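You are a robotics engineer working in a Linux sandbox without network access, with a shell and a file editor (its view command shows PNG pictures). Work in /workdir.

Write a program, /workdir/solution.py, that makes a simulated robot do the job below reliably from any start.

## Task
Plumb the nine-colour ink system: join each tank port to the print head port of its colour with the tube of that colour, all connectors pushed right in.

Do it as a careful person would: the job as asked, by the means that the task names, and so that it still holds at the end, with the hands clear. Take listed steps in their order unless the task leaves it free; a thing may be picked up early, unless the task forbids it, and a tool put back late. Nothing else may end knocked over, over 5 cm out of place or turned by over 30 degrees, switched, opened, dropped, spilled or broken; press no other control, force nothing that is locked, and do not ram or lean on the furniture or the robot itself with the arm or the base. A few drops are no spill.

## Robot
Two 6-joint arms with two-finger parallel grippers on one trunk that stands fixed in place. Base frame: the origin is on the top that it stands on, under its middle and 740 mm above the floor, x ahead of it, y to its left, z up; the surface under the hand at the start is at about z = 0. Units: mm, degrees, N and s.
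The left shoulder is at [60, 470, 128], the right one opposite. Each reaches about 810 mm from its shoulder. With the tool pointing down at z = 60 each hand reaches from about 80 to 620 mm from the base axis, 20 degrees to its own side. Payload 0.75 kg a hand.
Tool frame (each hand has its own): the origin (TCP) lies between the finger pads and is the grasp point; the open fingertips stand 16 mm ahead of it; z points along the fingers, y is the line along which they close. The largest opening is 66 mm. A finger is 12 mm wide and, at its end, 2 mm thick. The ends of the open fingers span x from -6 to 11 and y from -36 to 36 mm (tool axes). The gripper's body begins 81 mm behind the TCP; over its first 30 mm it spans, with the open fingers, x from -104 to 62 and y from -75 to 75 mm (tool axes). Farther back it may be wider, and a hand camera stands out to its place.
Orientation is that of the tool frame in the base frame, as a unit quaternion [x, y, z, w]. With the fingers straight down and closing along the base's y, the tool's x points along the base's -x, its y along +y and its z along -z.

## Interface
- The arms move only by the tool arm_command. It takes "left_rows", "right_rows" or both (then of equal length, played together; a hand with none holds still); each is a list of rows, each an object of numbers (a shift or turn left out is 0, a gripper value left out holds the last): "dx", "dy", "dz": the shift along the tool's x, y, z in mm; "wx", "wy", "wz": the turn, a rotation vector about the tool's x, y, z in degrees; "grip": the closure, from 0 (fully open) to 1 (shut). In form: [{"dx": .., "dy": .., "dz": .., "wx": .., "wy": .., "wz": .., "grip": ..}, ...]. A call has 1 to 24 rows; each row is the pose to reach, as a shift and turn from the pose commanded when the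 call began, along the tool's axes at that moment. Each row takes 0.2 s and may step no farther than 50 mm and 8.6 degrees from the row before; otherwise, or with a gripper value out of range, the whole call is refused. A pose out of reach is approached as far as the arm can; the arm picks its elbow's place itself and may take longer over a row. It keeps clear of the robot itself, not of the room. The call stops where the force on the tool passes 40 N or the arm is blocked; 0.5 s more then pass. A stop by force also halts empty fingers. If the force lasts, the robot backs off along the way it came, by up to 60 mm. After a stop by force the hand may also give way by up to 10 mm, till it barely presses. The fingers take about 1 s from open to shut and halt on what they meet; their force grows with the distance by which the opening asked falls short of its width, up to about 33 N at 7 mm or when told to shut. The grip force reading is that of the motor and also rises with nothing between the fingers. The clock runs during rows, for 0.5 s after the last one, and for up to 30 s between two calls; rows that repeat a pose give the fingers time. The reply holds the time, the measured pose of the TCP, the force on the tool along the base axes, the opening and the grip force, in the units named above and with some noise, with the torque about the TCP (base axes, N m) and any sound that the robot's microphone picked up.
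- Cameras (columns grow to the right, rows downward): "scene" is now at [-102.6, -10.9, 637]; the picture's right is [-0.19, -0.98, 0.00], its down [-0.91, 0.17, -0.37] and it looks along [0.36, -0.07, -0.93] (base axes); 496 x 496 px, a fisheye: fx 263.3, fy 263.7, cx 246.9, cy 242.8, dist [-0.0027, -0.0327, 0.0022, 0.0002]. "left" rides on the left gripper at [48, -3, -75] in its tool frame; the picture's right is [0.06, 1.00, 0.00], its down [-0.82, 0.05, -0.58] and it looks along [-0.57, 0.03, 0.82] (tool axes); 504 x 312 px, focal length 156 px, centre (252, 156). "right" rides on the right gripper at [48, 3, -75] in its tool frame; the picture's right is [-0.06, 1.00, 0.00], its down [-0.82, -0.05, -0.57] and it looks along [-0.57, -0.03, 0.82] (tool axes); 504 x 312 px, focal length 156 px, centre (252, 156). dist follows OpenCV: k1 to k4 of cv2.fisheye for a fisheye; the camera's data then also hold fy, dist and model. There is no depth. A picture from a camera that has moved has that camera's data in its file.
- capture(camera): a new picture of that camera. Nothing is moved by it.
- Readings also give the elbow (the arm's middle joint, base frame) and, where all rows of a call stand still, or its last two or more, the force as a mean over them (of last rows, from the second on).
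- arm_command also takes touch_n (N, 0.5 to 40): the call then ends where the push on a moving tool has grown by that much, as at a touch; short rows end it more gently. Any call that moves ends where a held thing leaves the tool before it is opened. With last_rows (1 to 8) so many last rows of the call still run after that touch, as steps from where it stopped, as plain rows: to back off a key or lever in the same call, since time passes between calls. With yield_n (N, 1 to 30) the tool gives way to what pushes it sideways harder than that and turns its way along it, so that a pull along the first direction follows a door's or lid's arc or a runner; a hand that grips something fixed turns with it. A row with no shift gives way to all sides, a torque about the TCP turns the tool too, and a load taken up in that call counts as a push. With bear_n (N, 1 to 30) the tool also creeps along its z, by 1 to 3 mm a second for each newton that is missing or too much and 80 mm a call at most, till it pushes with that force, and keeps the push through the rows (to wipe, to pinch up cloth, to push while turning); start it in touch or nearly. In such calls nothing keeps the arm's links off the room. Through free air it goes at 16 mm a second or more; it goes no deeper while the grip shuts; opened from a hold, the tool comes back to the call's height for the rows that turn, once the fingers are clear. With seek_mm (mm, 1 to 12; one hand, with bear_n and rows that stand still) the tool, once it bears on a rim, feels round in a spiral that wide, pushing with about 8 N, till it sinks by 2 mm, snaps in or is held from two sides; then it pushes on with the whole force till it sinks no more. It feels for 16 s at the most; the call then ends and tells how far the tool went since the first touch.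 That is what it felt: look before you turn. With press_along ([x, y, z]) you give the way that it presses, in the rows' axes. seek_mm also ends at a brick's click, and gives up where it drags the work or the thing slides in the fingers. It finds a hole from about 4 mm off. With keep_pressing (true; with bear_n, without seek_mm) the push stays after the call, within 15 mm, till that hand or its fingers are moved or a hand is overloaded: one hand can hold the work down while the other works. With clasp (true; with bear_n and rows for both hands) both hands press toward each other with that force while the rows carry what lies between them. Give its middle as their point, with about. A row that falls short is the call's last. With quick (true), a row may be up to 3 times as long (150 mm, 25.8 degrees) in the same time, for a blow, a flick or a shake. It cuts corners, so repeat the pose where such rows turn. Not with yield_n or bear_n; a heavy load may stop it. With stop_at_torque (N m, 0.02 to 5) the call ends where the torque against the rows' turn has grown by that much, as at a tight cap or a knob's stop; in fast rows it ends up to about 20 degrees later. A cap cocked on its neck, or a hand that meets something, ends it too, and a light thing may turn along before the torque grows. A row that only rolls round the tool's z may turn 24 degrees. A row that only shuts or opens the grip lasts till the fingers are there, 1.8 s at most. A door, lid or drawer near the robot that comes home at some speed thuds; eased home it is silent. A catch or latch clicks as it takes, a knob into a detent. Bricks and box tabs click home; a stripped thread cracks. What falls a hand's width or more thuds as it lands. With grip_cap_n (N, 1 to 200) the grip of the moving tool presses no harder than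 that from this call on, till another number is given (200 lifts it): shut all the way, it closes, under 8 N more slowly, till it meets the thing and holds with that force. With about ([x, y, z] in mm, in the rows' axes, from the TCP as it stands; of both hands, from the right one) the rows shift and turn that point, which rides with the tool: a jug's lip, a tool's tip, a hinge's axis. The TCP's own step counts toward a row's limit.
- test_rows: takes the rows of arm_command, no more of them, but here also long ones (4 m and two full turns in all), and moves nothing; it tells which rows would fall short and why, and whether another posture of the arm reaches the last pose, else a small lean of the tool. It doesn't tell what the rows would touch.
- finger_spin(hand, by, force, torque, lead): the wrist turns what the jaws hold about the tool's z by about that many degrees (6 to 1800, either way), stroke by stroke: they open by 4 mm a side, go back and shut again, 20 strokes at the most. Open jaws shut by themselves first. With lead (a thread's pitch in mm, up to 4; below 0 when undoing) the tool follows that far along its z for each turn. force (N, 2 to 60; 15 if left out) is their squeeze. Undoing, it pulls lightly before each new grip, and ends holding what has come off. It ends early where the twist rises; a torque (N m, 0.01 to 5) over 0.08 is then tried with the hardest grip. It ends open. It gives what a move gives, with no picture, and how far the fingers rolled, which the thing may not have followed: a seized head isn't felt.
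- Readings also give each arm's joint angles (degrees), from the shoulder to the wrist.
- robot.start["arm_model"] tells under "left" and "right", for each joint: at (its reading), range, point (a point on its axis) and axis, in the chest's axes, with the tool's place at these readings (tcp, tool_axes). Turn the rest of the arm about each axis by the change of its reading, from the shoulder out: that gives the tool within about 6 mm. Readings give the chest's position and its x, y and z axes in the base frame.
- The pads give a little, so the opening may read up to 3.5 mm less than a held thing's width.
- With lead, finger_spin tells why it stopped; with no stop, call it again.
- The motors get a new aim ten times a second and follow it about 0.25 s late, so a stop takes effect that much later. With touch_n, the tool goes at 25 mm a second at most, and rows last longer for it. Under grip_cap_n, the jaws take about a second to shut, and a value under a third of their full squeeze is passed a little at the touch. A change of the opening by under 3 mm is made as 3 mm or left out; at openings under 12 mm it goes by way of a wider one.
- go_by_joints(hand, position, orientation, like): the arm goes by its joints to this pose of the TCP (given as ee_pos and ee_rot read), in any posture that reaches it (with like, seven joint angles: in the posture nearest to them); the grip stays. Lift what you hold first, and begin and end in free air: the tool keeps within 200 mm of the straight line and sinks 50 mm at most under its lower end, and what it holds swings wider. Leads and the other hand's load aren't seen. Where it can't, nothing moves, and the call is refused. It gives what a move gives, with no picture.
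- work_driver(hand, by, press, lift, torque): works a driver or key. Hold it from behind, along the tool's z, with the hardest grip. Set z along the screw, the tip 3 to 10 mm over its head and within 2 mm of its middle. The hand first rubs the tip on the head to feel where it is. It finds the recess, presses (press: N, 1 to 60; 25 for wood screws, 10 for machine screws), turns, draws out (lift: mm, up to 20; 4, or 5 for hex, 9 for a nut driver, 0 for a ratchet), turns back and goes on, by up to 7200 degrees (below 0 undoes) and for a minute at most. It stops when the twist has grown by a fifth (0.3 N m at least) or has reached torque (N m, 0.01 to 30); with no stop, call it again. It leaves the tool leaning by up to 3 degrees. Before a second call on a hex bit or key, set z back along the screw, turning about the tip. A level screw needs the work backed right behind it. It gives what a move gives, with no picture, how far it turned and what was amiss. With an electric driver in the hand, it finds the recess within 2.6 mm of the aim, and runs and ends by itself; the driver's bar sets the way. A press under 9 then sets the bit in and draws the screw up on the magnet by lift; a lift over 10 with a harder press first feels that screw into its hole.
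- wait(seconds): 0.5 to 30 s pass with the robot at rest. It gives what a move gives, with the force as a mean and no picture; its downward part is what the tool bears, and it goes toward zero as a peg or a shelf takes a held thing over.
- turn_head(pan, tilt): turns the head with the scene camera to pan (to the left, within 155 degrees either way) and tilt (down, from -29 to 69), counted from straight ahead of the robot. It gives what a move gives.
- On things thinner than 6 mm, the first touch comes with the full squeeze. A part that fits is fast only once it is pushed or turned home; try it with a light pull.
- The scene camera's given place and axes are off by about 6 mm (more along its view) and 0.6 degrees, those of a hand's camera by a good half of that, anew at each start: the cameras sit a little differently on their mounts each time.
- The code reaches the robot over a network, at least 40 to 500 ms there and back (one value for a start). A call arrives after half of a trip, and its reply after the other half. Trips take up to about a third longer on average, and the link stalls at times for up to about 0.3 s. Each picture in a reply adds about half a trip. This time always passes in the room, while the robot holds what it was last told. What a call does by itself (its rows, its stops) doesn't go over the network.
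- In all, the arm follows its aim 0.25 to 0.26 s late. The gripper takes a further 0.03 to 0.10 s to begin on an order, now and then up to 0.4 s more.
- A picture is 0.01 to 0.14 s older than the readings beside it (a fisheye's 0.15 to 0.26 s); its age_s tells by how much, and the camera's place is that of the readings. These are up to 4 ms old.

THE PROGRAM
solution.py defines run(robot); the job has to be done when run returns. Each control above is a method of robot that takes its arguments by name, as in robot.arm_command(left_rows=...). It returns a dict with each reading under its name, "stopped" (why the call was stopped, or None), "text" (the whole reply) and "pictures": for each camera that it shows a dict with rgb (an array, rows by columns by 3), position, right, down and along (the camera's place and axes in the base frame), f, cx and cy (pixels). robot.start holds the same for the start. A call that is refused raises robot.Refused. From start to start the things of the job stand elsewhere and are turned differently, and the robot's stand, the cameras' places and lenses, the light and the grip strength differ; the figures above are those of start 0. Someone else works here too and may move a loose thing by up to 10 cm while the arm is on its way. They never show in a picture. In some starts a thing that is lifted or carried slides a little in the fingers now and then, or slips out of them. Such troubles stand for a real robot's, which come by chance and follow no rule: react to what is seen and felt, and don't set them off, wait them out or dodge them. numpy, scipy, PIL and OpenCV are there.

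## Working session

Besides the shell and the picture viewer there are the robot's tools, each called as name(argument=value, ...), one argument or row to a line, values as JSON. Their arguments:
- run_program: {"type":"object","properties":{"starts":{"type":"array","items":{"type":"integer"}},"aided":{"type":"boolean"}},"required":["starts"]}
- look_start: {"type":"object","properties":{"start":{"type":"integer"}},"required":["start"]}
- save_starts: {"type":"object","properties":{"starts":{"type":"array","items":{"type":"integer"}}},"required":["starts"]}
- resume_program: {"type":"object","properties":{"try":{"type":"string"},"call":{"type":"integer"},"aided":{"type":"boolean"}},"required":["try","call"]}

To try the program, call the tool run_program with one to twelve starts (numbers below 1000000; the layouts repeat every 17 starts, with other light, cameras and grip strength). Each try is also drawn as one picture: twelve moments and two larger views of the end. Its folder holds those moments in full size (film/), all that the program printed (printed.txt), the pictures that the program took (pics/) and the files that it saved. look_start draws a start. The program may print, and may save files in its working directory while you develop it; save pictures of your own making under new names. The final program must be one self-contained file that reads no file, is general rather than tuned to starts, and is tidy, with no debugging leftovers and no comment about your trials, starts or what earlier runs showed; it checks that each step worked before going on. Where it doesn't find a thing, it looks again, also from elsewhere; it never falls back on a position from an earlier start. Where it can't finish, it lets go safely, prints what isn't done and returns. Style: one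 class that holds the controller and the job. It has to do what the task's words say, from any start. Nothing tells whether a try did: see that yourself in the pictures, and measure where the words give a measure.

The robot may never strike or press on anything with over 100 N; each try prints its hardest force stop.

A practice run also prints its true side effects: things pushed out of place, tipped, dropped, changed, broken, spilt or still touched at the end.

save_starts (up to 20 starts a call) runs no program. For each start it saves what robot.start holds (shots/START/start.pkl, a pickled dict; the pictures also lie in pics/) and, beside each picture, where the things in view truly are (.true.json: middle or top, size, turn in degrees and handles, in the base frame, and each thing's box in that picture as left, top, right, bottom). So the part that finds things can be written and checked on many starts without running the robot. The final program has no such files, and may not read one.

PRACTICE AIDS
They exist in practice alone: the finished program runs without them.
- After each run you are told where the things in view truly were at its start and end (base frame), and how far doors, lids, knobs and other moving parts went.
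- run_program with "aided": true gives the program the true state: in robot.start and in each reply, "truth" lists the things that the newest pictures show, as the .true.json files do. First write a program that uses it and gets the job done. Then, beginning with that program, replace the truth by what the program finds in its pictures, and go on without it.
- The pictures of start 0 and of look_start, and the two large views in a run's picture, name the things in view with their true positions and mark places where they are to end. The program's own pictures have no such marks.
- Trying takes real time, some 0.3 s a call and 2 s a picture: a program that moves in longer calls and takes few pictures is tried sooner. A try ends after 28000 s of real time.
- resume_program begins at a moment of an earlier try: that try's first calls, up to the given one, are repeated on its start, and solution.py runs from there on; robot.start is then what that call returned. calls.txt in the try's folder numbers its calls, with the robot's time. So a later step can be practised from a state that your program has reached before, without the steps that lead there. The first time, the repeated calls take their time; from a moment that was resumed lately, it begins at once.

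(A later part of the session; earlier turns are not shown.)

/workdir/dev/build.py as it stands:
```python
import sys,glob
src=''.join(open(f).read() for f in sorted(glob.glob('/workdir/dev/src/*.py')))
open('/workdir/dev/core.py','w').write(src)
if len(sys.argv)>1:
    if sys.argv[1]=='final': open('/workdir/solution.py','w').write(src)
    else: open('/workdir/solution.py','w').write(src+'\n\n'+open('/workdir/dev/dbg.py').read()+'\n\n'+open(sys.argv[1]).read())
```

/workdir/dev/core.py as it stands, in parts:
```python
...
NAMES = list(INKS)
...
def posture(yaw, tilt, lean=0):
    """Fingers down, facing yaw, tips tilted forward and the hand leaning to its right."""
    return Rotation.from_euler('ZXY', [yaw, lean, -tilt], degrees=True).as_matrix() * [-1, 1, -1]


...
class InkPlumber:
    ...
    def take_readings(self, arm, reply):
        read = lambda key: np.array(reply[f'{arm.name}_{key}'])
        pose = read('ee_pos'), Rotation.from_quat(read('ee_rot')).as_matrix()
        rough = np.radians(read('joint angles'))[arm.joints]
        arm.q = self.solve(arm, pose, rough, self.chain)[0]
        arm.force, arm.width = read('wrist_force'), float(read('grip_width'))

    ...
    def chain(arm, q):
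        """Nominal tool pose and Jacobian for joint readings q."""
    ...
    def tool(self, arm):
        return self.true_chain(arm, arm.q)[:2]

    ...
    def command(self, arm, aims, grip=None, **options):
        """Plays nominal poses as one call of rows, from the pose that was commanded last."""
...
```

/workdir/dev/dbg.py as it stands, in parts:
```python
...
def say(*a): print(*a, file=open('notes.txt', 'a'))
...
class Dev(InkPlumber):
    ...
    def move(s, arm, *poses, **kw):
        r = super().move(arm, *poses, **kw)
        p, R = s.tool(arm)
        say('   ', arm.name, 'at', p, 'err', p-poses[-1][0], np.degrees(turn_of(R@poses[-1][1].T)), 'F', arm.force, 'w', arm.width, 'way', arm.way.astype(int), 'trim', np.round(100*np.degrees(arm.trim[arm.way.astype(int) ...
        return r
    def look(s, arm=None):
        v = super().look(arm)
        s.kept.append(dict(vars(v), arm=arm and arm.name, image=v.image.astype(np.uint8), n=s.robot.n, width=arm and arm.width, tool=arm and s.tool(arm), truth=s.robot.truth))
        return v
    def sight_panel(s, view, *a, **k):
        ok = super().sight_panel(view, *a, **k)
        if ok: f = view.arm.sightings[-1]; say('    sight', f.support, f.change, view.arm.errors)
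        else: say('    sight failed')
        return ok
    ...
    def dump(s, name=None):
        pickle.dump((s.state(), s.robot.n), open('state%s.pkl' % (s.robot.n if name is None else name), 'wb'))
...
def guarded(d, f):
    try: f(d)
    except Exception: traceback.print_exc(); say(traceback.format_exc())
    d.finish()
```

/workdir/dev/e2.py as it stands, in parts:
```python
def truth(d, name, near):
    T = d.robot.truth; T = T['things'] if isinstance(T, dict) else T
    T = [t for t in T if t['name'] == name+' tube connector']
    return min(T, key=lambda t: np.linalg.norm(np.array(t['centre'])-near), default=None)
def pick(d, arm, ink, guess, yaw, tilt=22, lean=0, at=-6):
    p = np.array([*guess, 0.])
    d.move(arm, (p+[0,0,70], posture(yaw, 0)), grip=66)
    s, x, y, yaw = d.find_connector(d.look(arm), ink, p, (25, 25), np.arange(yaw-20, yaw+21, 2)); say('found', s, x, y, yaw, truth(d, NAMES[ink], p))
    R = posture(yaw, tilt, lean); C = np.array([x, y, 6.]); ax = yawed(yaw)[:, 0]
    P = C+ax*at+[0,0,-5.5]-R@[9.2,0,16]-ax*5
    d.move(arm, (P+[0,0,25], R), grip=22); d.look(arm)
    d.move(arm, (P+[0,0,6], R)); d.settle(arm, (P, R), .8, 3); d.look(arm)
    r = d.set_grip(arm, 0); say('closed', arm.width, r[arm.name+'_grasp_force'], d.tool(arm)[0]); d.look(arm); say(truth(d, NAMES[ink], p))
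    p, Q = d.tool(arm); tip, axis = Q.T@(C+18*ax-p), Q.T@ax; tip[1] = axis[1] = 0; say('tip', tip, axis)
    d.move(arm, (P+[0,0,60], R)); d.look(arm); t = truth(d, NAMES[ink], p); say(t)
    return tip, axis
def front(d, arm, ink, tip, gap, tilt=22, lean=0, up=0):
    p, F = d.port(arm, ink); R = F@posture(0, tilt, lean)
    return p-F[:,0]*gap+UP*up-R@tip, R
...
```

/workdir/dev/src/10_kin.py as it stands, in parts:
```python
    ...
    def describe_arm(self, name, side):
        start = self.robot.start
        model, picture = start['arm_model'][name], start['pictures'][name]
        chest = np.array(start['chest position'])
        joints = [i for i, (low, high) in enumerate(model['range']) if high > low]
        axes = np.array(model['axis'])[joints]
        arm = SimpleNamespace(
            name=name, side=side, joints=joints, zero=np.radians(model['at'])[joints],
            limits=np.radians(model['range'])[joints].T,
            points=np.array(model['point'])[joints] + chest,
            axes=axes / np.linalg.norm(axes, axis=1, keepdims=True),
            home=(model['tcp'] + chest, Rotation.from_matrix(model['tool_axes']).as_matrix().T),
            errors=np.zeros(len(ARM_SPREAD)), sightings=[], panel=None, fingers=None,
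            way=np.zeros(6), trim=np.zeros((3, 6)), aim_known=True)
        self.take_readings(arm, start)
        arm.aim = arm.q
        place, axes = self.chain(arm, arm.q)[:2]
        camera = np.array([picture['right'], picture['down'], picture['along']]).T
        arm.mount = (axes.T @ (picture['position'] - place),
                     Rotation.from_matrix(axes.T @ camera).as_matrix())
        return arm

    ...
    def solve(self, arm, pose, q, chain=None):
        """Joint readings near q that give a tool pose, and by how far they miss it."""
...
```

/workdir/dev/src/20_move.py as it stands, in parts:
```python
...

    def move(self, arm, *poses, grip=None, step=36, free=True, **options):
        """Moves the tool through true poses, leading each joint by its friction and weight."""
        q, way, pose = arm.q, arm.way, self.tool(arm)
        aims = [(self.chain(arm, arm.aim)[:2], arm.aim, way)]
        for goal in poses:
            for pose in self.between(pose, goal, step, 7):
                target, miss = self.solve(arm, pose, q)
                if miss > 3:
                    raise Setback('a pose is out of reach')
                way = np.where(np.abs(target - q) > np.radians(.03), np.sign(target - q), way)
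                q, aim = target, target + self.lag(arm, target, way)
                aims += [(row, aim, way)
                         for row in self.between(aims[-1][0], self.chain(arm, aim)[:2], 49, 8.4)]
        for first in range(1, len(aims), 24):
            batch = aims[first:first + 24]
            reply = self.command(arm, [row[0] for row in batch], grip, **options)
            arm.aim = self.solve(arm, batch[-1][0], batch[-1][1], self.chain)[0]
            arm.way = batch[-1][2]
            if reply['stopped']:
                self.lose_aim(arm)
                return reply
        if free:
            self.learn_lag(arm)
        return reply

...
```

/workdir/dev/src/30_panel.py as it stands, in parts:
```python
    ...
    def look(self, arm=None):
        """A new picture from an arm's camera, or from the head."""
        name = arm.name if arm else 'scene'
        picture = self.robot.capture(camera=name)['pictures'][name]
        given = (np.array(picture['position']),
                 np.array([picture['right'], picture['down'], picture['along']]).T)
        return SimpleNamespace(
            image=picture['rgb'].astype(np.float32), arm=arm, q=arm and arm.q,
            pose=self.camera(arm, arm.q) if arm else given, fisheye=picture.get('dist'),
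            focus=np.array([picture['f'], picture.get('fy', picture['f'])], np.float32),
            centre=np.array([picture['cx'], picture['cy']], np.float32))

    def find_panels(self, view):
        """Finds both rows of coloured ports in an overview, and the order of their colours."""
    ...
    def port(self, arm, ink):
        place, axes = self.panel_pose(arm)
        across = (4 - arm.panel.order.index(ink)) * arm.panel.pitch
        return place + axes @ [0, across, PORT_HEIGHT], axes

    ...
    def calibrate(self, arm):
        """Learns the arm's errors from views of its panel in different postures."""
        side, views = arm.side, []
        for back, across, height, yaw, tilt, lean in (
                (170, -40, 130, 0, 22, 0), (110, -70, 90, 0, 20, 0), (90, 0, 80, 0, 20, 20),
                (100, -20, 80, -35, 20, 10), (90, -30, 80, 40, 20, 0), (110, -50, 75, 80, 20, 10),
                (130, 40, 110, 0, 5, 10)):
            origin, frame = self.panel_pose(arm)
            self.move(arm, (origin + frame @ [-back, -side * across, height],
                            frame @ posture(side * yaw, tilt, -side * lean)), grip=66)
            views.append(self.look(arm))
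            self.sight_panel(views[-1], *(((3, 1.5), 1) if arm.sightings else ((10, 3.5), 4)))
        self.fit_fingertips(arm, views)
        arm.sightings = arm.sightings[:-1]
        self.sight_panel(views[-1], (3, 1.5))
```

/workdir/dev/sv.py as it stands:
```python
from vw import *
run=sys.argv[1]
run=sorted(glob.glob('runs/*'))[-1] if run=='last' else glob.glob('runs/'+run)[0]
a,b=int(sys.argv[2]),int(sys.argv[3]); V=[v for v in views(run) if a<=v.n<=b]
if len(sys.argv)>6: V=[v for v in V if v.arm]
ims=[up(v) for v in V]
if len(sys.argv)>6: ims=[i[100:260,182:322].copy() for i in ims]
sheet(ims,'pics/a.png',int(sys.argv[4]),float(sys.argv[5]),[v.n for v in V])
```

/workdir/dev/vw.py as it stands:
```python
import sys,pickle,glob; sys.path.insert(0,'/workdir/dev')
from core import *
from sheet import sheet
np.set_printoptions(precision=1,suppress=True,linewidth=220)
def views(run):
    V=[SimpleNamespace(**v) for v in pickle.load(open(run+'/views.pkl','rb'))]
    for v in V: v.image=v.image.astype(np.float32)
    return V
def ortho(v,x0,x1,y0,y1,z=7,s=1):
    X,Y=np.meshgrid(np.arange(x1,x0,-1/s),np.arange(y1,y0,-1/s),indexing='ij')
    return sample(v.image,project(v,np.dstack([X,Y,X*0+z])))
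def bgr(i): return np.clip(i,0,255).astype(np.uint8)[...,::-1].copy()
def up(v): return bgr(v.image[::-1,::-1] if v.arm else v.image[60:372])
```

View /workdir/pics/a.png

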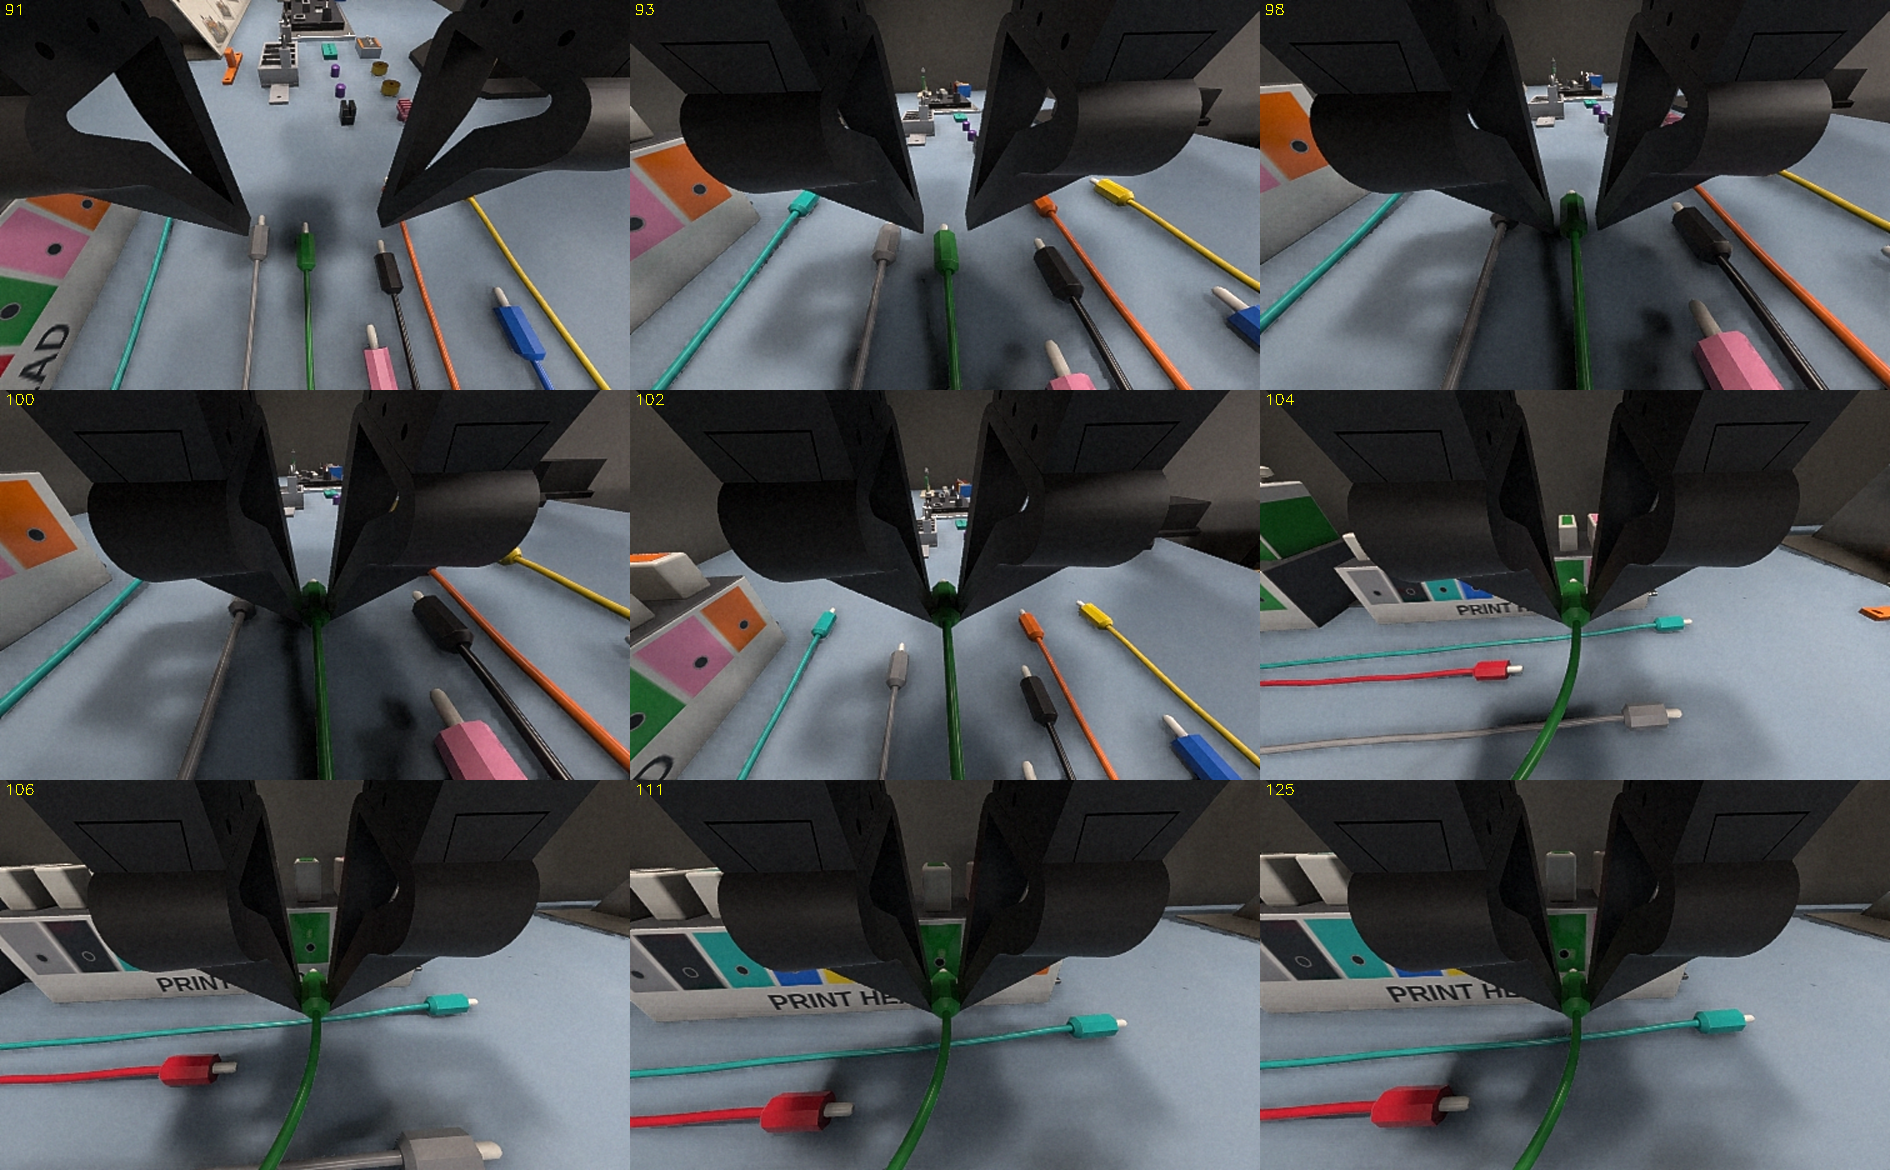

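```bash
cd /workdir; cat runs/010*/pics/$(ls runs/010*/pics | grep right.json | tail -1); ls runs/010*/pics | tr '\n' ' '; python3 dev/sv.py last 98 125 4 3.2 z; cat > dev/e3.py <<'E'
def show(d, arm, q0, tag=''):
    say(tag, np.round(100*np.degrees(arm.q-q0)).astype(int), np.round(100*np.degrees(arm.aim-q0)).astype(int), d.tool(arm)[0], arm.force)
def step(d, arm, dq):
    arm.aim = arm.aim+np.radians(dq); d.command(arm, [d.chain(arm, arm.aim)[:2]])
def job(d):
    arm = d.right
    d.move(arm, (np.array([400, -200, 120.]), posture(0, 22)))
    d.move(arm, (np.array([430, -200, 70.]), posture(0, 22))); q0 = arm.q; show(d, arm, q0)
    for i in range(4): d.take_readings(arm, d.robot.wait(seconds=1)); show(d, arm, q0, 'wait')
    for i in range(6): step(d, arm, np.zeros(6)); show(d, arm, q0, 'noop')
    w = arm.way.copy()
    for i in range(8): step(d, arm, w*.1); show(d, arm, q0, 'fwd')
    for i in range(3): d.take_readings(arm, d.robot.wait(seconds=1)); show(d, arm, q0, 'wait')
    for i in range(14): step(d, arm, -w*.2); show(d, arm, q0, 'back')
    for i in range(3): d.take_readings(arm, d.robot.wait(seconds=1)); show(d, arm, q0, 'wait')
def run(robot): guarded(Dev(robot,'008_start0/state86.pkl'), job)
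E
python3 dev/build.py dev/e3.py
```

```text
{"position": [391.5, -142.3, 97.5], "right": [0.098, 0.9951, -0.0071], "down": [0.57, -0.0503, 0.8201], "along": [0.8157, -0.0844, -0.5722], "f": 156.2, "cx": 252.0, "cy": 156.0, "age_s": 0.018}106_scene.json 106_scene.png 108_scene.json 108_scene.png 111_right.json 111_right.png 114_right.json 114_right.png 119_right.json 119_right.png 121_right.json 121_right.png 124_right.json 124_right.png 126_right.json 126_right.png 128_right.json 128_right.png 134_right.json 134_right.png 149_right.json 149_right.png 
```

View /workdir/pics/a.png

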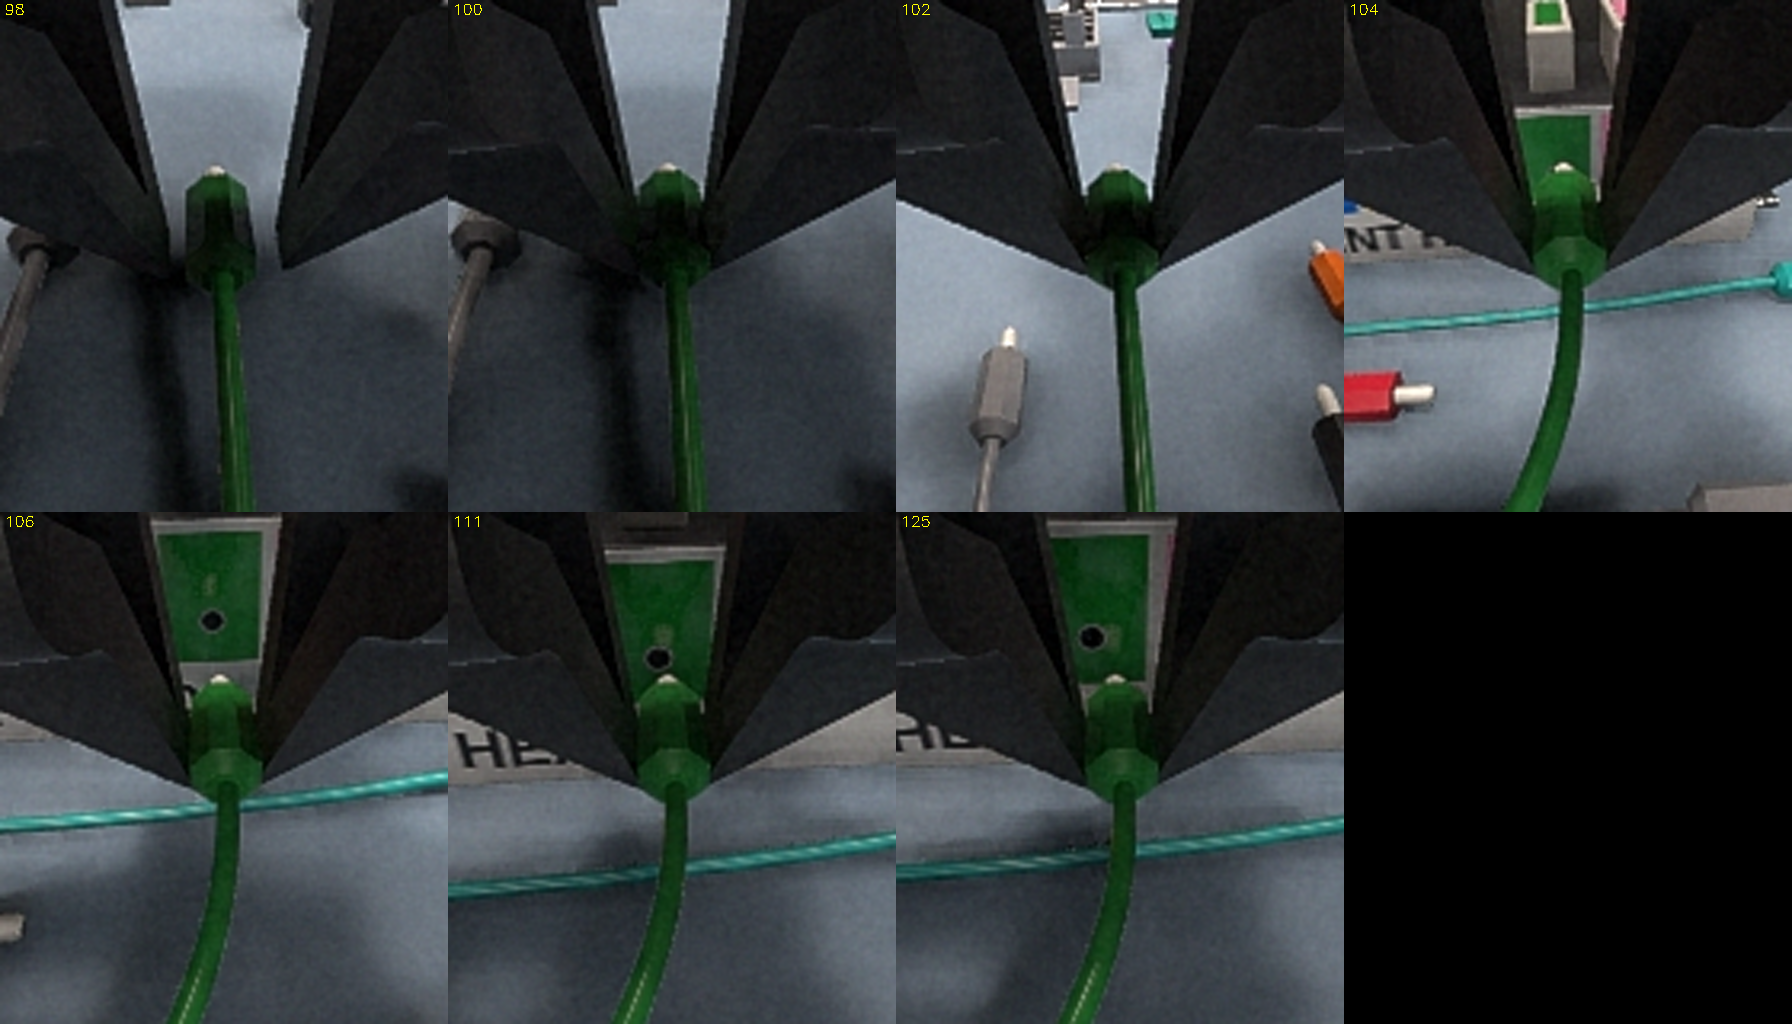

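resume_program(
  try="008_start0",
  call=86,
)

```text
start 0: the program ran to its end; ended at 169 s after 40 calls; force stops 0; side effects: none; picture: runs/011_start0/film.png
truly, at the start (base frame, mm): yellow ink tube middle [183.0, 65.0, 3.0]; yellow tube connector middle [150.0, 356.0, 6.0], turned 6.0 degrees; yellow tube connector middle [215.0, -226.0, 6.0], turned 6.0 degrees; blue ink tube middle [237.0, 171.0, 3.0]; blue tube connector middle [241.0, 464.0, 6.0], turned -1.0 degrees; blue tube connector middle [233.0, -122.0, 6.0], turned -1.0 degrees; orange ink tube middle [278.0, 75.0, 3.0]; orange tube connector middle [276.0, 368.0, 6.0], turned 0.0 degrees; orange tube connector middle [279.0, -218.0, 6.0], turned 0.0 degrees; black ink tube middle [310.0, 134.0, 3.0]; black tube connector middle [366.0, 418.0, 6.0], turned -22.0 degrees; black tube connector middle [300.0, -158.0, 6.0], turned 0.0 degrees; pink ink tube middle [306.0, 186.0, 3.0]; pink tube connector middle [283.0, 478.0, 6.0], turned 5.0 degrees; pink tube connector middle [318.0, -107.0, 6.0], turned 2.0 degrees; green ink tube middle [357.0, 117.0, 3.0]
truly, at the end (base frame, mm): yellow ink tube middle [183.0, 65.0, 3.0]; yellow tube connector middle [150.0, 356.0, 6.0], turned 6.0 degrees; yellow tube connector middle [215.0, -226.0, 6.0], turned 6.0 degrees; blue ink tube middle [237.0, 171.0, 3.0]; blue tube connector middle [241.0, 464.0, 6.0], turned -1.0 degrees; blue tube connector middle [233.0, -122.0, 6.0], turned -1.0 degrees; orange ink tube middle [278.0, 75.0, 3.0]; orange tube connector middle [276.0, 368.0, 6.0], turned 0.0 degrees; orange tube connector middle [279.0, -218.0, 6.0], turned 0.0 degrees; black ink tube middle [310.0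, 134.0, 3.0]; black tube connector middle [366.0, 418.0, 6.0], turned -22.0 degrees; black tube connector middle [300.0, -158.0, 6.0], turned 0.0 degrees; pink ink tube middle [306.0, 186.0, 3.0]; pink tube connector middle [283.0, 478.0, 6.0], turned 5.0 degrees; pink tube connector middle [318.0, -107.0, 6.0], turned 2.0 degrees; green ink tube middle [357.0, 117.0, 3.0]
```

```bash
cd /workdir; grep -v '^#' runs/011*/notes.txt | cut -c1-200
```

```text
    right at [ 396.7 -203.6  123.4] err [-3.3 -3.6  3.4] [-0.3  0.4  0.6] F [-4.  -4.6 -1.7] w 65.9 way [ 1  1 -1 -1 -1  1] trim [-10 -23 112  78  -6 -58]
    right at [ 432.6 -200.3   71.8] err [ 2.6 -0.3  1.8] [ 0.  -0.2 -0.3] F [-4.3 -4.3  0.7] w 65.9 way [-1  1 -1 -1 -1  1] trim [ -1 -33 160  86 -31 -66]
 [0 0 0 0 0 0] [-14 -61  90  68 -61 -51] [ 432.6 -200.3   71.8] [-4.3 -4.3  0.7]
wait [ -6  22 -16 -18 -27  21] [-14 -61  90  68 -61 -51] [ 434.3 -199.6   71.3] [-4.5 -3.9  0.9]
wait [-13  20 -16  -5 -39  -3] [-14 -61  90  68 -61 -51] [ 434.6 -199.6   71.4] [-2.6 -3.2  0.5]
wait [-14  24 -22  -5 -37  -5] [-14 -61  90  68 -61 -51] [ 434.8 -199.5   71.4] [-3.3 -2.6  1.7]
wait [-14  27 -27  -4 -36  -7] [-14 -61  90  68 -61 -51] [ 435.  -199.4   71.4] [-3.3 -2.3  1.3]
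noop [-11  27 -23 -18 -45   7] [-14 -61  90  68 -61 -51] [ 435.1 -199.2   71.4] [-2.3 -1.1  0.8]
noop [-12  28 -25 -18 -44   6] [-14 -61  90  68 -61 -51] [ 435.2 -199.2   71.4] [-2.5 -1.3  1.5]
noop [-13  29 -27 -17 -44   5] [-14 -61  90  68 -61 -51] [ 435.3 -199.2   71.4] [-2.1 -2.2  1.3]
noop [ -9  30 -25 -19 -44  10] [-14 -61  90  68 -61 -51] [ 435.1 -199.    71.3] [-2.1 -2.2  0.1]
noop [ -9  32 -29 -18 -43   9] [-14 -61  90  68 -61 -51] [ 435.2 -198.9   71.3] [-1.6 -2.2  1.1]
noop [ -9  33 -28 -19 -45  10] [-14 -61  90  68 -61 -51] [ 435.1 -198.9   71.2] [-1.5 -1.2  0.1]
fwd [-10  34 -30 -19 -45   9] [-24 -51  80  58 -71 -41] [ 435.3 -198.9   71.2] [-1.8 -0.9  1.4]
fwd [-10  35 -29 -19 -46  10] [-34 -41  70  48 -81 -31] [ 435.2 -198.9   71.1] [-1.8 -0.3  1.1]
fwd [-10  37 -32 -20 -43  21] [-44 -31  60  38 -91 -21] [ 435.4 -198.9   71.1] [-1.5 -2.   1.1]
fwd [-10  38 -32 -21 -45  22] [ -54  -21   50   28 -101  -11] [ 435.3 -198.9   71. ] [-2.4 -1.7  1.8]
fwd [-11  39 -34 -20 -45  20] [ -64  -11   40   18 -111   -1] [ 435.5 -198.9   71. ] [-2.1 -1.1  1. ]
fwd [-11  40 -33 -21 -46  21] [ -74   -1   30    8 -121    9] [ 435.4 -198.9   70.9] [-1.7 -1.2  0.5]
fwd [-12  42 -34 -21 -48  21] [ -84    9   20   -2 -131   19] [ 435.5 -198.9   70.8] [-1.7 -0.7  0.7]
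fwd [-12  42 -34 -21 -48  21] [ -94   19   10  -12 -141   29] [ 435.5 -198.9   70.8] [-0.9 -1.1  1.1]
wait [-15  45 -34 -21 -51  19] [ -94   19   10  -12 -141   29] [ 435.7 -199.    70.6] [-1.4 -1.1  1. ]
wait [-16  47 -35 -21 -52  18] [ -94   19   10  -12 -141   29] [ 435.8 -199.    70.5] [-0.5 -1.9  1.7]
wait [-16  49 -34 -22 -55  20] [ -94   19   10  -12 -141   29] [ 435.8 -199.    70.3] [-0.8 -0.7  1.2]
back [-16  49 -34 -22 -55  20] [ -74   -1   30    8 -121    9] [ 435.8 -199.    70.3] [-0.8 -0.8  0.3]
back [-20  52 -39  -8 -48   5] [ -54  -21   50   28 -101  -11] [ 435.9 -199.2   70.2] [-1.5 -0.3  1.4]
back [-22  52 -39  -6 -50  -9] [-34 -41  70  48 -81 -31] [ 436.  -199.2   70.2] [-0.5 -1.9  1.7]
back [-22  53 -39  -6 -52  -8] [-14 -61  90  68 -61 -51] [ 436.  -199.2   70.1] [-1.2 -1.3  0.2]
back [-23  55 -40  -6 -52 -10] [  6 -81 110  88 -41 -71] [ 436.1 -199.2   70.1] [-0.8  0.2  0.3]
back [-23  55 -40  -6 -52 -10] [  26 -101  130  108  -21  -91] [ 436.1 -199.2   70.1] [-0.9 -0.8  0.5]
back [-23  55 -40  -6 -53  -9] [  46 -121  150  128   -1 -111] [ 436.1 -199.2   70. ] [-0.8 -1.2  0.4]
back [-19  60 -46 -15 -41  -2] [  66 -141  170  148   19 -131] [ 436.1 -199.2   70. ] [-1.1 -0.9  0.6]
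back [-19  61 -46 -16 -42  -1] [  86 -161  190  168   39 -151] [ 436.1 -199.2   69.9] [-1.3  0.  -0.3]
back [-19  61 -46 -16 -42  -1] [ 106 -181  210  188   59 -171] [ 436.1 -199.2   69.9] [-1.6 -0.7  0.4]
back [-19  62 -45 -16 -44   0] [ 126 -201  230  208   79 -191] [ 436.1 -199.2   69.8] [-0.2  0.4  0.5]
back [-19  62 -45 -16 -44   0] [ 146 -221  250  228   99 -211] [ 436.1 -199.2   69.8] [-0.2 -1.3  0.2]
back [-19  63 -44 -17 -45   0] [ 166 -241  270  248  119 -231] [ 436.1 -199.2   69.7] [-0.8 -0.2  0.3]
back [-19  63 -44 -17 -45   0] [ 186 -261  290  268  139 -251] [ 436.1 -199.2   69.7] [-0.6  0.2  0.5]
wait [-20  65 -45 -17 -47   0] [ 186 -261  290  268  139 -251] [ 436.2 -199.2   69.6] [-1.3  0.2  0.4]
wait [-21  63 -38 -18 -52   1] [ 186 -261  290  268  139 -251] [ 436.  -199.4   69.4] [-0.4 -1.2  1. ]
wait [-22  63 -36 -19 -54   1] [ 186 -261  290  268  139 -251] [ 436.  -199.5   69.3] [-0.6 -0.4  0.6]
```

```bash
cd /workdir; python3 - <<'E'
import re
def sub(f,a,b):
    s=open(f).read(); assert a in s,(f,a); open(f,'w').write(s.replace(a,b))
sub('dev/src/10_kin.py',"""        arm.mount = (axes.T @ (picture['position'] - place),
                     Rotation.from_matrix(axes.T @ camera).as_matrix())
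""","""        arm.mount = arm.given_mount = (axes.T @ (picture['position'] - place),
                                       Rotation.from_matrix(axes.T @ camera).as_matrix())
""")
sub('dev/src/30_panel.py',"""        return SimpleNamespace(
            image=""","""        if arm:
            axes = given[1] @ arm.given_mount[1].T
            arm.q = self.solve(arm, (given[0] - axes @ arm.given_mount[0], axes), arm.q, self.chain)[0]
        return SimpleNamespace(
            image=""")
sub('dev/src/20_move.py',"step=36, free=True,","step=36, free=True, hold=2,")
sub('dev/src/20_move.py',"        for first in range(1, len(aims), 24):","        aims += aims[-1:] * hold\n        for first in range(1, len(aims), 24):")
sub('dev/src/30_panel.py',"""        side, views = arm.side, []
""","""        side, views = arm.side, []
        pose = self.tool(arm)[0], posture(0, 0)
        reply = self.robot.go_by_joints(hand=arm.name, position=pose[0].tolist(),
                                        orientation=Rotation.from_matrix(pose[1]).as_quat().tolist())
        self.take_readings(arm, reply)
        arm.aim = self.solve(arm, pose, arm.q, self.chain)[0]
""")
s=open('dev/e2.py').read()
open('dev/lib.py','w').write(s[:s.index('def job')])
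open('dev/dbg.py','a').write(s[:s.index('def pick')])
open('dev/e4.py','w').write(s[s.index('def pick'):s.index('def job')]+'''
def tipnow(d, arm, ink):
    p, R = d.tool(arm); q, F = d.port(arm, ink); return F.T@(p+R@d.tip-q)
def job(d):
    d.robot.turn_head(pan=15, tilt=50); d.robot.wait(seconds=.5)
    d.left.panel, d.right.panel = d.find_panels(d.look())
    for arm in d.arms:
        d.calibrate(arm)
        if arm.side > 0: d.move(arm, (np.array([260, 400, 200.]), posture(0, 0)))
    d.dump(); ink = 8
    d.robot.turn_head(pan=150, tilt=-20); d.look()
    d.tip, axis = pick(d, arm, ink, (355, -176), -90); d.dump()
    d.move(arm, front(d, arm, ink, d.tip, 60, up=30), front(d, arm, ink, d.tip, 40), front(d, arm, ink, d.tip, 25)); d.sight_panel(d.look(arm), (2, 1))
    d.move(arm, front(d, arm, ink, d.tip, 14)); d.sight_panel(d.look(arm), (2, 1)); say(tipnow(d, arm, ink), truth(d, NAMES[ink], d.tool(arm)[0])); d.dump()
    for g in (6, 0, -4, -8, -12, -16, -20):
        d.move(arm, front(d, arm, ink, d.tip, g), free=g > 0); d.look(arm); say(g, tipnow(d, arm, ink), truth(d, NAMES[ink], d.tool(arm)[0])['centre']); d.dump()
def run(robot): guarded(Dev(robot), job)
''')
E
python3 dev/build.py dev/e4.py
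```

```text
(no output)
```

run_program(
  starts=[0],
  aided=true,
)

```text
start 0: the program ran to its end; ended at 97 s after 65 calls; force stops 0; side effects: tb green b is still touched; picture: runs/012_start0/film.png
truly, at the start (base frame, mm): yellow ink tube middle [183.0, 65.0, 3.0]; yellow tube connector middle [150.0, 356.0, 6.0], turned 6.0 degrees; yellow tube connector middle [215.0, -226.0, 6.0], turned 6.0 degrees; blue ink tube middle [237.0, 171.0, 3.0]; blue tube connector middle [241.0, 464.0, 6.0], turned -1.0 degrees; blue tube connector middle [233.0, -122.0, 6.0], turned -1.0 degrees; orange ink tube middle [278.0, 75.0, 3.0]; orange tube connector middle [276.0, 368.0, 6.0], turned 0.0 degrees; orange tube connector middle [279.0, -218.0, 6.0], turned 0.0 degrees; black ink tube middle [310.0, 134.0, 3.0]; black tube connector middle [366.0, 418.0, 6.0], turned -22.0 degrees; black tube connector middle [300.0, -158.0, 6.0], turned 0.0 degrees; pink ink tube middle [306.0, 186.0, 3.0]; pink tube connector middle [283.0, 478.0, 6.0], turned 5.0 degrees; pink tube connector middle [318.0, -107.0, 6.0], turned 2.0 degrees; green ink tube middle [357.0, 117.0, 3.0]
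truly, at the end (base frame, mm): black ink tube middle [310.0, 134.0, 3.0]; black tube connector middle [366.0, 418.0, 6.0], turned -22.0 degrees; pink ink tube middle [306.0, 186.0, 3.0]; green ink tube middle [369.0, 85.0, 5.0]; green tube connector middle [372.0, 372.0, 7.0], turned -8.0 degrees; green tube connector middle [481.0, -140.0, 33.0], turned 136.0 degrees; grey ink tube middle [390.0, 108.0, 3.0]; grey tube connector middle [390.0, 401.0, 6.0], turned 0.0 degrees; red ink tube middle [437.0, 212.0, 3.0]; red tube connector middle [444.0, 505.0, 6.0], turned -2.0 degrees; red tube connector middle [429.0, -81.0, 6.0], turned -2.0 degrees; teal ink tube middle [453.0, 57.0, 3.0]; teal tube connector middle [466.0, -236.0, 6.0], turned 3.0 degrees
```

```bash
cd /workdir; cut -c1-190 runs/012*/notes.txt | grep -v -E "capture|real [0-9.]+ $" | sed 's/ way.*trim//' | tail -62
```

```text
    left at [339.4 343.5 131.8] err [-0.6 -0.5  1.8] [-0.1 -0.3  0.1] F [ 0.6 -0.7  4.5] w 65.9 [-22  34   0  13 -13 -35]
    sight 106 [16.4  9.3 -5.6 -1.5 -1.1  4.8] [ -0.3   0.4   0.3  -0.8  -1.2   4.7  -0.1  -0.1   0.    0.   -0.   -0.1  -0.1   0.    0.1   0.7  -1.5 -14.   -8.3  -0.6]
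    left at [386.8 368.8  88.6] err [ 0.1  1.9 -1.4] [0.2 0.1 0.3] F [-5.4  1.8 -0.5] w 65.9 [ -2  21 -13  30  -6 -33]
    sight 89 [ 0.7 -1.2  0.  -0.1 -0.3 -0. ] [ -0.2   0.1   0.2  -0.6  -0.6   5.3   0.1  -0.2   0.    0.   -0.2  -0.2  -0.1  -0.1   0.4   0.9  -2.3 -15.6  -5.5   0.1]
    left at [405.6 298.4  80.8] err [1.2 0.1 0.8] [-0.1 -0.1 -0. ] F [-5.7  3.4  0.6] w 65.9 [ 14  16   6  11 -13  -4]
    sight 110 [ 0.4 -1.6  0.3 -0.1 -0.6 -0.2] [ -0.2  -0.2  -0.   -0.4   0.1   4.6   0.2  -0.1   0.1   0.   -0.1  -0.3  -0.1   0.4   0.1   2.7  -3.8 -16.   -6.3  -0.3]
    left at [392.8 319.1  79.2] err [-1.3  0.7 -0.8] [ 0.1  0.1 -0.2] F [-5.6 -0.2  0. ] w 65.9 [  2  25 -18  18  -2  17]
    sight 124 [-0.9 -0.7 -0.7 -0.1 -0.5  0.1] [ -0.3  -0.2  -0.1  -0.4   0.    4.6   0.1  -0.1   0.1   0.   -0.1  -0.4  -0.   -0.5  -0.5   3.3  -4.2 -14.4  -7.   -0.3]
    left at [405.5 325.6  79.6] err [-0.3 -1.9 -0.4] [-0.1  0.5 -0.4] F [-5.7  3.5 -1.7] w 65.9 [  7   2  15 -35 -25  32]
    sight 111 [-0.6  0.1 -0.4  0.   0.4 -0. ] [ -0.2  -0.3  -0.2  -0.2   0.1   4.7  -0.1  -0.1   0.1   0.2  -0.3  -0.4  -0.   -0.5  -0.6   3.8  -3.6 -13.8  -7.3  -0.2]
    left at [387.6 347.   75.8] err [1.2 0.  0.8] [-0.  -0.4 -0.1] F [ 5.4 -4.5 -2.3] w 65.9 [ 4 11 -2 -7 -1 17]
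    sight 60 [ 0.4  0.4  0.3 -0.1  0.3  0.1] [ -0.2  -0.2  -0.2  -0.1   0.1   4.8  -0.   -0.    0.1   0.3  -0.4  -0.3  -0.   -0.7  -1.    3.7  -3.6 -13.4  -7.7  -0. ]
    left at [365.  257.5 108.9] err [-1.6  1.2 -1.1] [-0.2  0.2 -0. ] F [-6.3  3.  -0.8] w 65.9 [ 22  24 -36 -25  18  51]
    sight 128 [-0.5  0.1 -1.  -0.  -0.3 -0.1] [ -0.2  -0.2  -0.3  -0.2   0.1   4.8  -0.   -0.1   0.1   0.3  -0.4  -0.3  -0.   -0.7  -1.    3.7  -3.9 -13.1  -7.8   0. ]
    sight 127 [-0.5  0.6  1.7 -0.  -0.5 -0.1] [ -0.2  -0.1  -0.2  -0.2   0.    4.8   0.   -0.1   0.1   0.2  -0.4  -0.3  -0.   -0.8  -0.9   1.5  -2.9 -13.   -7.8  -0. ]
    left at [260.  399.1 200.1] err [ 0.  -0.9  0.1] [0.1 0.2 0.1] F [ 5.3 -2.6  2.4] w 65.9 [-4 -9 15 -3  2 18]
    right at [ 335.1 -124.   131.1] err [-0.9 -0.   1.1] [ 0.1  0.1 -0.1] F [-3.9 -5.7 -1.1] w 65.9 [ -5  17   0 -17 -13  -4]
    sight 126 [ 7.7  4.7 -2.8  0.4 -1.8  2. ] [ 0.   0.3  0.  -1.2 -1.7 -0.5 -0.1 -0.   0.   0.  -0.  -0.1 -0.   0.1  0.   0.4 -0.9 -2.9 -1.4 -0.4]
    right at [ 394.5 -152.    92.2] err [1.9 2.6 2.2] [ 0.8 -0.2  0.2] F [-1.8 -1.5  1.8] w 65.9 [ 17  24  31 -44  40  46]
    sight 97 [ 0.2 -2.6  0.4  0.6 -0.1  0.8] [-0.1  0.2  0.1 -0.8 -2.1 -1.2 -0.  -0.1  0.   0.  -0.1 -0.1 -0.   0.2 -0.   0.5 -1.1 -3.5  1.6 -0.2]
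    right at [409.6 -84.   75.4] err [-2.8 -1.9 -4.6] [-0.6  0.5  0. ] F [-3.3 -3.6  1.1] w 65.9 [  5  13 -26 -33  34  30]
    sight 116 [ 0.5 -0.3  0.5  0.  -0.   0.1] [-0.1  0.1  0.1 -0.7 -2.  -1.5 -0.  -0.1 -0.   0.1 -0.1 -0.1 -0.   0.1  0.2  0.4 -1.4 -3.8  2.3 -0.1]
    right at [ 402.8 -101.4   82.2] err [0.7 0.2 2.2] [-0.   0.1 -0.1] F [-1.1 -1.4 -4.1] w 65.9 [ 10   2  20 -30 -59  16]
    sight 127 [-0.4 -0.2 -0.3 -0.  -0.2 -0. ] [-0.1  0.1  0.1 -0.7 -2.1 -1.5 -0.  -0.  -0.   0.1 -0.1 -0.1 -0.   0.3  0.7  0.6 -1.6 -3.5  2.9 -0.1]
    right at [ 412.8 -111.1   77.9] err [ 0.4 -0.1 -2.1] [ 0.  -0.2  0.2] F [-5.5 -8.8 -1. ] w 65.9 [ -7  13 -24   5   1 -11]
    sight 117 [ 0.   0.1  0.3 -0.1  0.2  0.1] [-0.1  0.1  0.2 -0.7 -2.1 -1.5 -0.  -0.  -0.   0.1 -0.1 -0.2 -0.   0.4  0.5  0.5 -1.1 -4.   2.4 -0.1]
    right at [ 393.3 -131.9   75.9] err [ 1.4 -0.5  0.9] [0.1 0.  0.1] F [ 6.2  7.  -1. ] w 65.9 [ 12   4  15 -33  -2  22]
    sight 57 [ 0.1  0.1  0.   0.1 -0.1  0.2] [-0.1  0.   0.2 -0.7 -2.1 -1.6 -0.1 -0.1  0.1  0.1 -0.1 -0.1 -0.   0.6  0.4  0.6 -1.1 -4.2  2.3 -0.1]
    right at [371.8 -42.3 109.9] err [-0.  -0.8 -0.1] [-0.2 -0.2 -0.2] F [-6.6 -8.7 -2.5] w 65.9 [  4  22 -40  -3   1 -18]
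    sight 140 [-0.1  0.4 -0.5 -0.  -0.2 -0. ] [-0.1 -0.   0.2 -0.7 -2.1 -1.6 -0.1 -0.1  0.1  0.  -0.1 -0.1 -0.   0.5  0.3  0.7 -1.  -4.2  2.2 -0. ]
    sight 140 [ 0.7  0.5  0.1 -0.  -0.2 -0. ] [-0.1 -0.   0.2 -0.7 -2.1 -1.6 -0.1 -0.1  0.1  0.  -0.1 -0.1 -0.  -0.3  0.6  0.4 -0.8 -4.2  2.2  0. ]
    right at [ 354.3 -176.3   69.5] err [-0.7 -0.3 -0.5] [ 0.1  0.3 -0.2] F [ 6.2  6.3 -0.9] w 65.9 [ 14   3   6 -37  30  22]
found 1.1466317 361.0 -179.0 -92 {'name': 'green tube connector', 'centre': [355.0, -176.0, 6.0], 'size': [14.0, 14.0, 36.0], 'yaw': 0.0, 'tilt': 90, 'foot_top_z': [-3.0, 16.0]}
    right at [ 361.1 -168.6   44. ] err [-0.2  2.   0.3] [ 0.1 -0.3 -0.2] F [-6.3 -7.7 -0.2] w 21.9 [ -9  12 -14  11   1 -24]
    right at [ 360.3 -169.4   24.8] err [-1.   1.2  0. ] [-0.1 -0.1  0.1] F [0.8 1.9 2.4] w 21.9 [ -8   8  12  16  24 -37]
    right at [ 361.2 -171.1   18.6] err [-0.1 -0.6 -0.2] [-0.1  0.1  0. ] F [0.2 1.  1.5] w 21.9 [ -5   9   5  14  20 -30]
closed 11.9 32.5 [ 361.7 -172.    17.8]
{'name': 'green tube connector', 'centre': [354.0, -176.0, 6.0], 'size': [14.0, 14.0, 36.0], 'yaw': -1.0, 'tilt': 90, 'foot_top_z': [-3.0, 16.0]}
tip [-18.8   0.   20.7] [-0.9  0.   0.4]
    right at [ 362.5 -172.    80.3] err [ 1.2 -1.5  1.5] [ 0.1  0.1 -0.2] F [-0.7 -1.4 -4.9] w 11.9 [ 24  21 -12 -43 -11   1]
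{'name': 'green tube connector', 'centre': [355.0, -176.0, 69.0], 'size': [14.0, 14.0, 36.0], 'yaw': -2.0, 'tilt': 90, 'foot_top_z': [60.0, 78.0]}
    right at [ 450.3 -140.4   50.8] err [-1.3  1.5  0.7] [-0.1  0.   0.2] F [-6.2 -5.6  0. ] w 11.9 [ -1   9   3 -41 -40   2]
    sight 61 [ 0.1  0.1  0.1 -0.1 -0.1 -0.2] [-0.1  0.   0.1 -0.7 -2.  -1.6 -0.1 -0.1  0.1 -0.  -0.1 -0.1 -0.  -0.3  0.7  0.3 -1.1 -4.1  2.4  0. ]
    right at [ 463.1 -141.6   49.9] err [ 0.4 -0.  -0.2] [-0.  -0.1  0. ] F [-6.4 -6.2 -1.3] w 11.9 [ -1   5   3 -26 -31  -6]
    sight 65 [-0.3 -0.1 -0.   0.  -0.  -0.1] [-0.1  0.   0.1 -0.7 -2.  -1.6 -0.1 -0.1  0.1 -0.  -0.1 -0.1 -0.  -0.3  0.7  0.3 -1.1 -4.1  2.5  0. ]
[-13.6  -0.1   0. ] {'name': 'green tube connector', 'centre': [462.0, -140.0, 39.0], 'size': [14.0, 14.0, 36.0], 'yaw': 90.0, 'tilt': 90, 'foot_top_z': [30.0, 48.0]}
    right at [ 470.4 -142.    50.4] err [-0.4 -0.5  0.3] [-0.1 -0.1 -0. ] F [-6.8 -5.2 -0.6] w 11.9 [ -6  19 -19  -3 -25 -26]
6 [-6.1 -0.4  0.3] [470.0, -140.0, 39.0]
    right at [ 476.9 -141.7   49. ] err [ 0.1 -0.1 -1.1] [ 0.   0.1 -0. ] F [-6.1 -5.1 -0.7] w 11.9 [ -6  19 -19  -3 -25 -26]
0 [ 0.3 -0.2 -1.4] [476.0, -140.0, 38.0]
    right at [ 478.2 -141.    49.9] err [-2.6  0.5 -0.2] [ 0.   0.4 -0.1] F [-11.9  -9.1   1.9] w 11.9 [ -6  19 -19  14 -25 -26]
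-4 [ 1.5  0.5 -0.6] [477.0, -139.0, 39.0]
    right at [ 478.3 -140.7   49.9] err [-6.5  0.9 -0.2] [-0.1  0.9 -0.3] F [-20.4 -12.7   5.2] w 11.9 [ -6  19 -19  14 -25 -26]
-8 [ 1.6  0.6 -0.7] [477.0, -139.0, 39.0]
    right at [ 479.2 -140.1   46.7] err [-9.6  1.4 -3.4] [-0.3  1.6 -0.5] F [-24.8 -15.3   3.6] w 11.9 [ -6  19 -19  14  20 -26]
-12 [ 2.1  0.8 -4.4] [478.0, -139.0, 37.0]
    right at [ 483.2 -140.9   45.1] err [-9.6  0.6 -5.1] [-0.4  1.7 -0.5] F [-24.6 -15.2   3.7] w 11.9 [ -6  19 -19  14  20 -26]
-16 [ 6.   0.2 -6. ] [481.0, -140.0, 36.0]
    right at [ 485.6 -140.9   41.2] err [-11.2   0.6  -8.9] [-0.7  2.1 -0.4] F [-25.9 -15.6   1.1] w 11.9 [ -6  19 -19  14  20 -26]
-20 [ 8.6  0.2 -9.8] [481.0, -140.0, 33.0]
```

```bash
cd /workdir; python3 dev/sv.py last 46 125 5 2.7 z; ls runs/012*
```

```text
calls.txt
film
film.png
notes.txt
pics
printed.txt
solution.py
state.pkl
state34.pkl
state47.pkl
state51.pkl
state53.pkl
state55.pkl
state57.pkl
state59.pkl
state61.pkl
state63.pkl
state65.pkl
views.pkl
```

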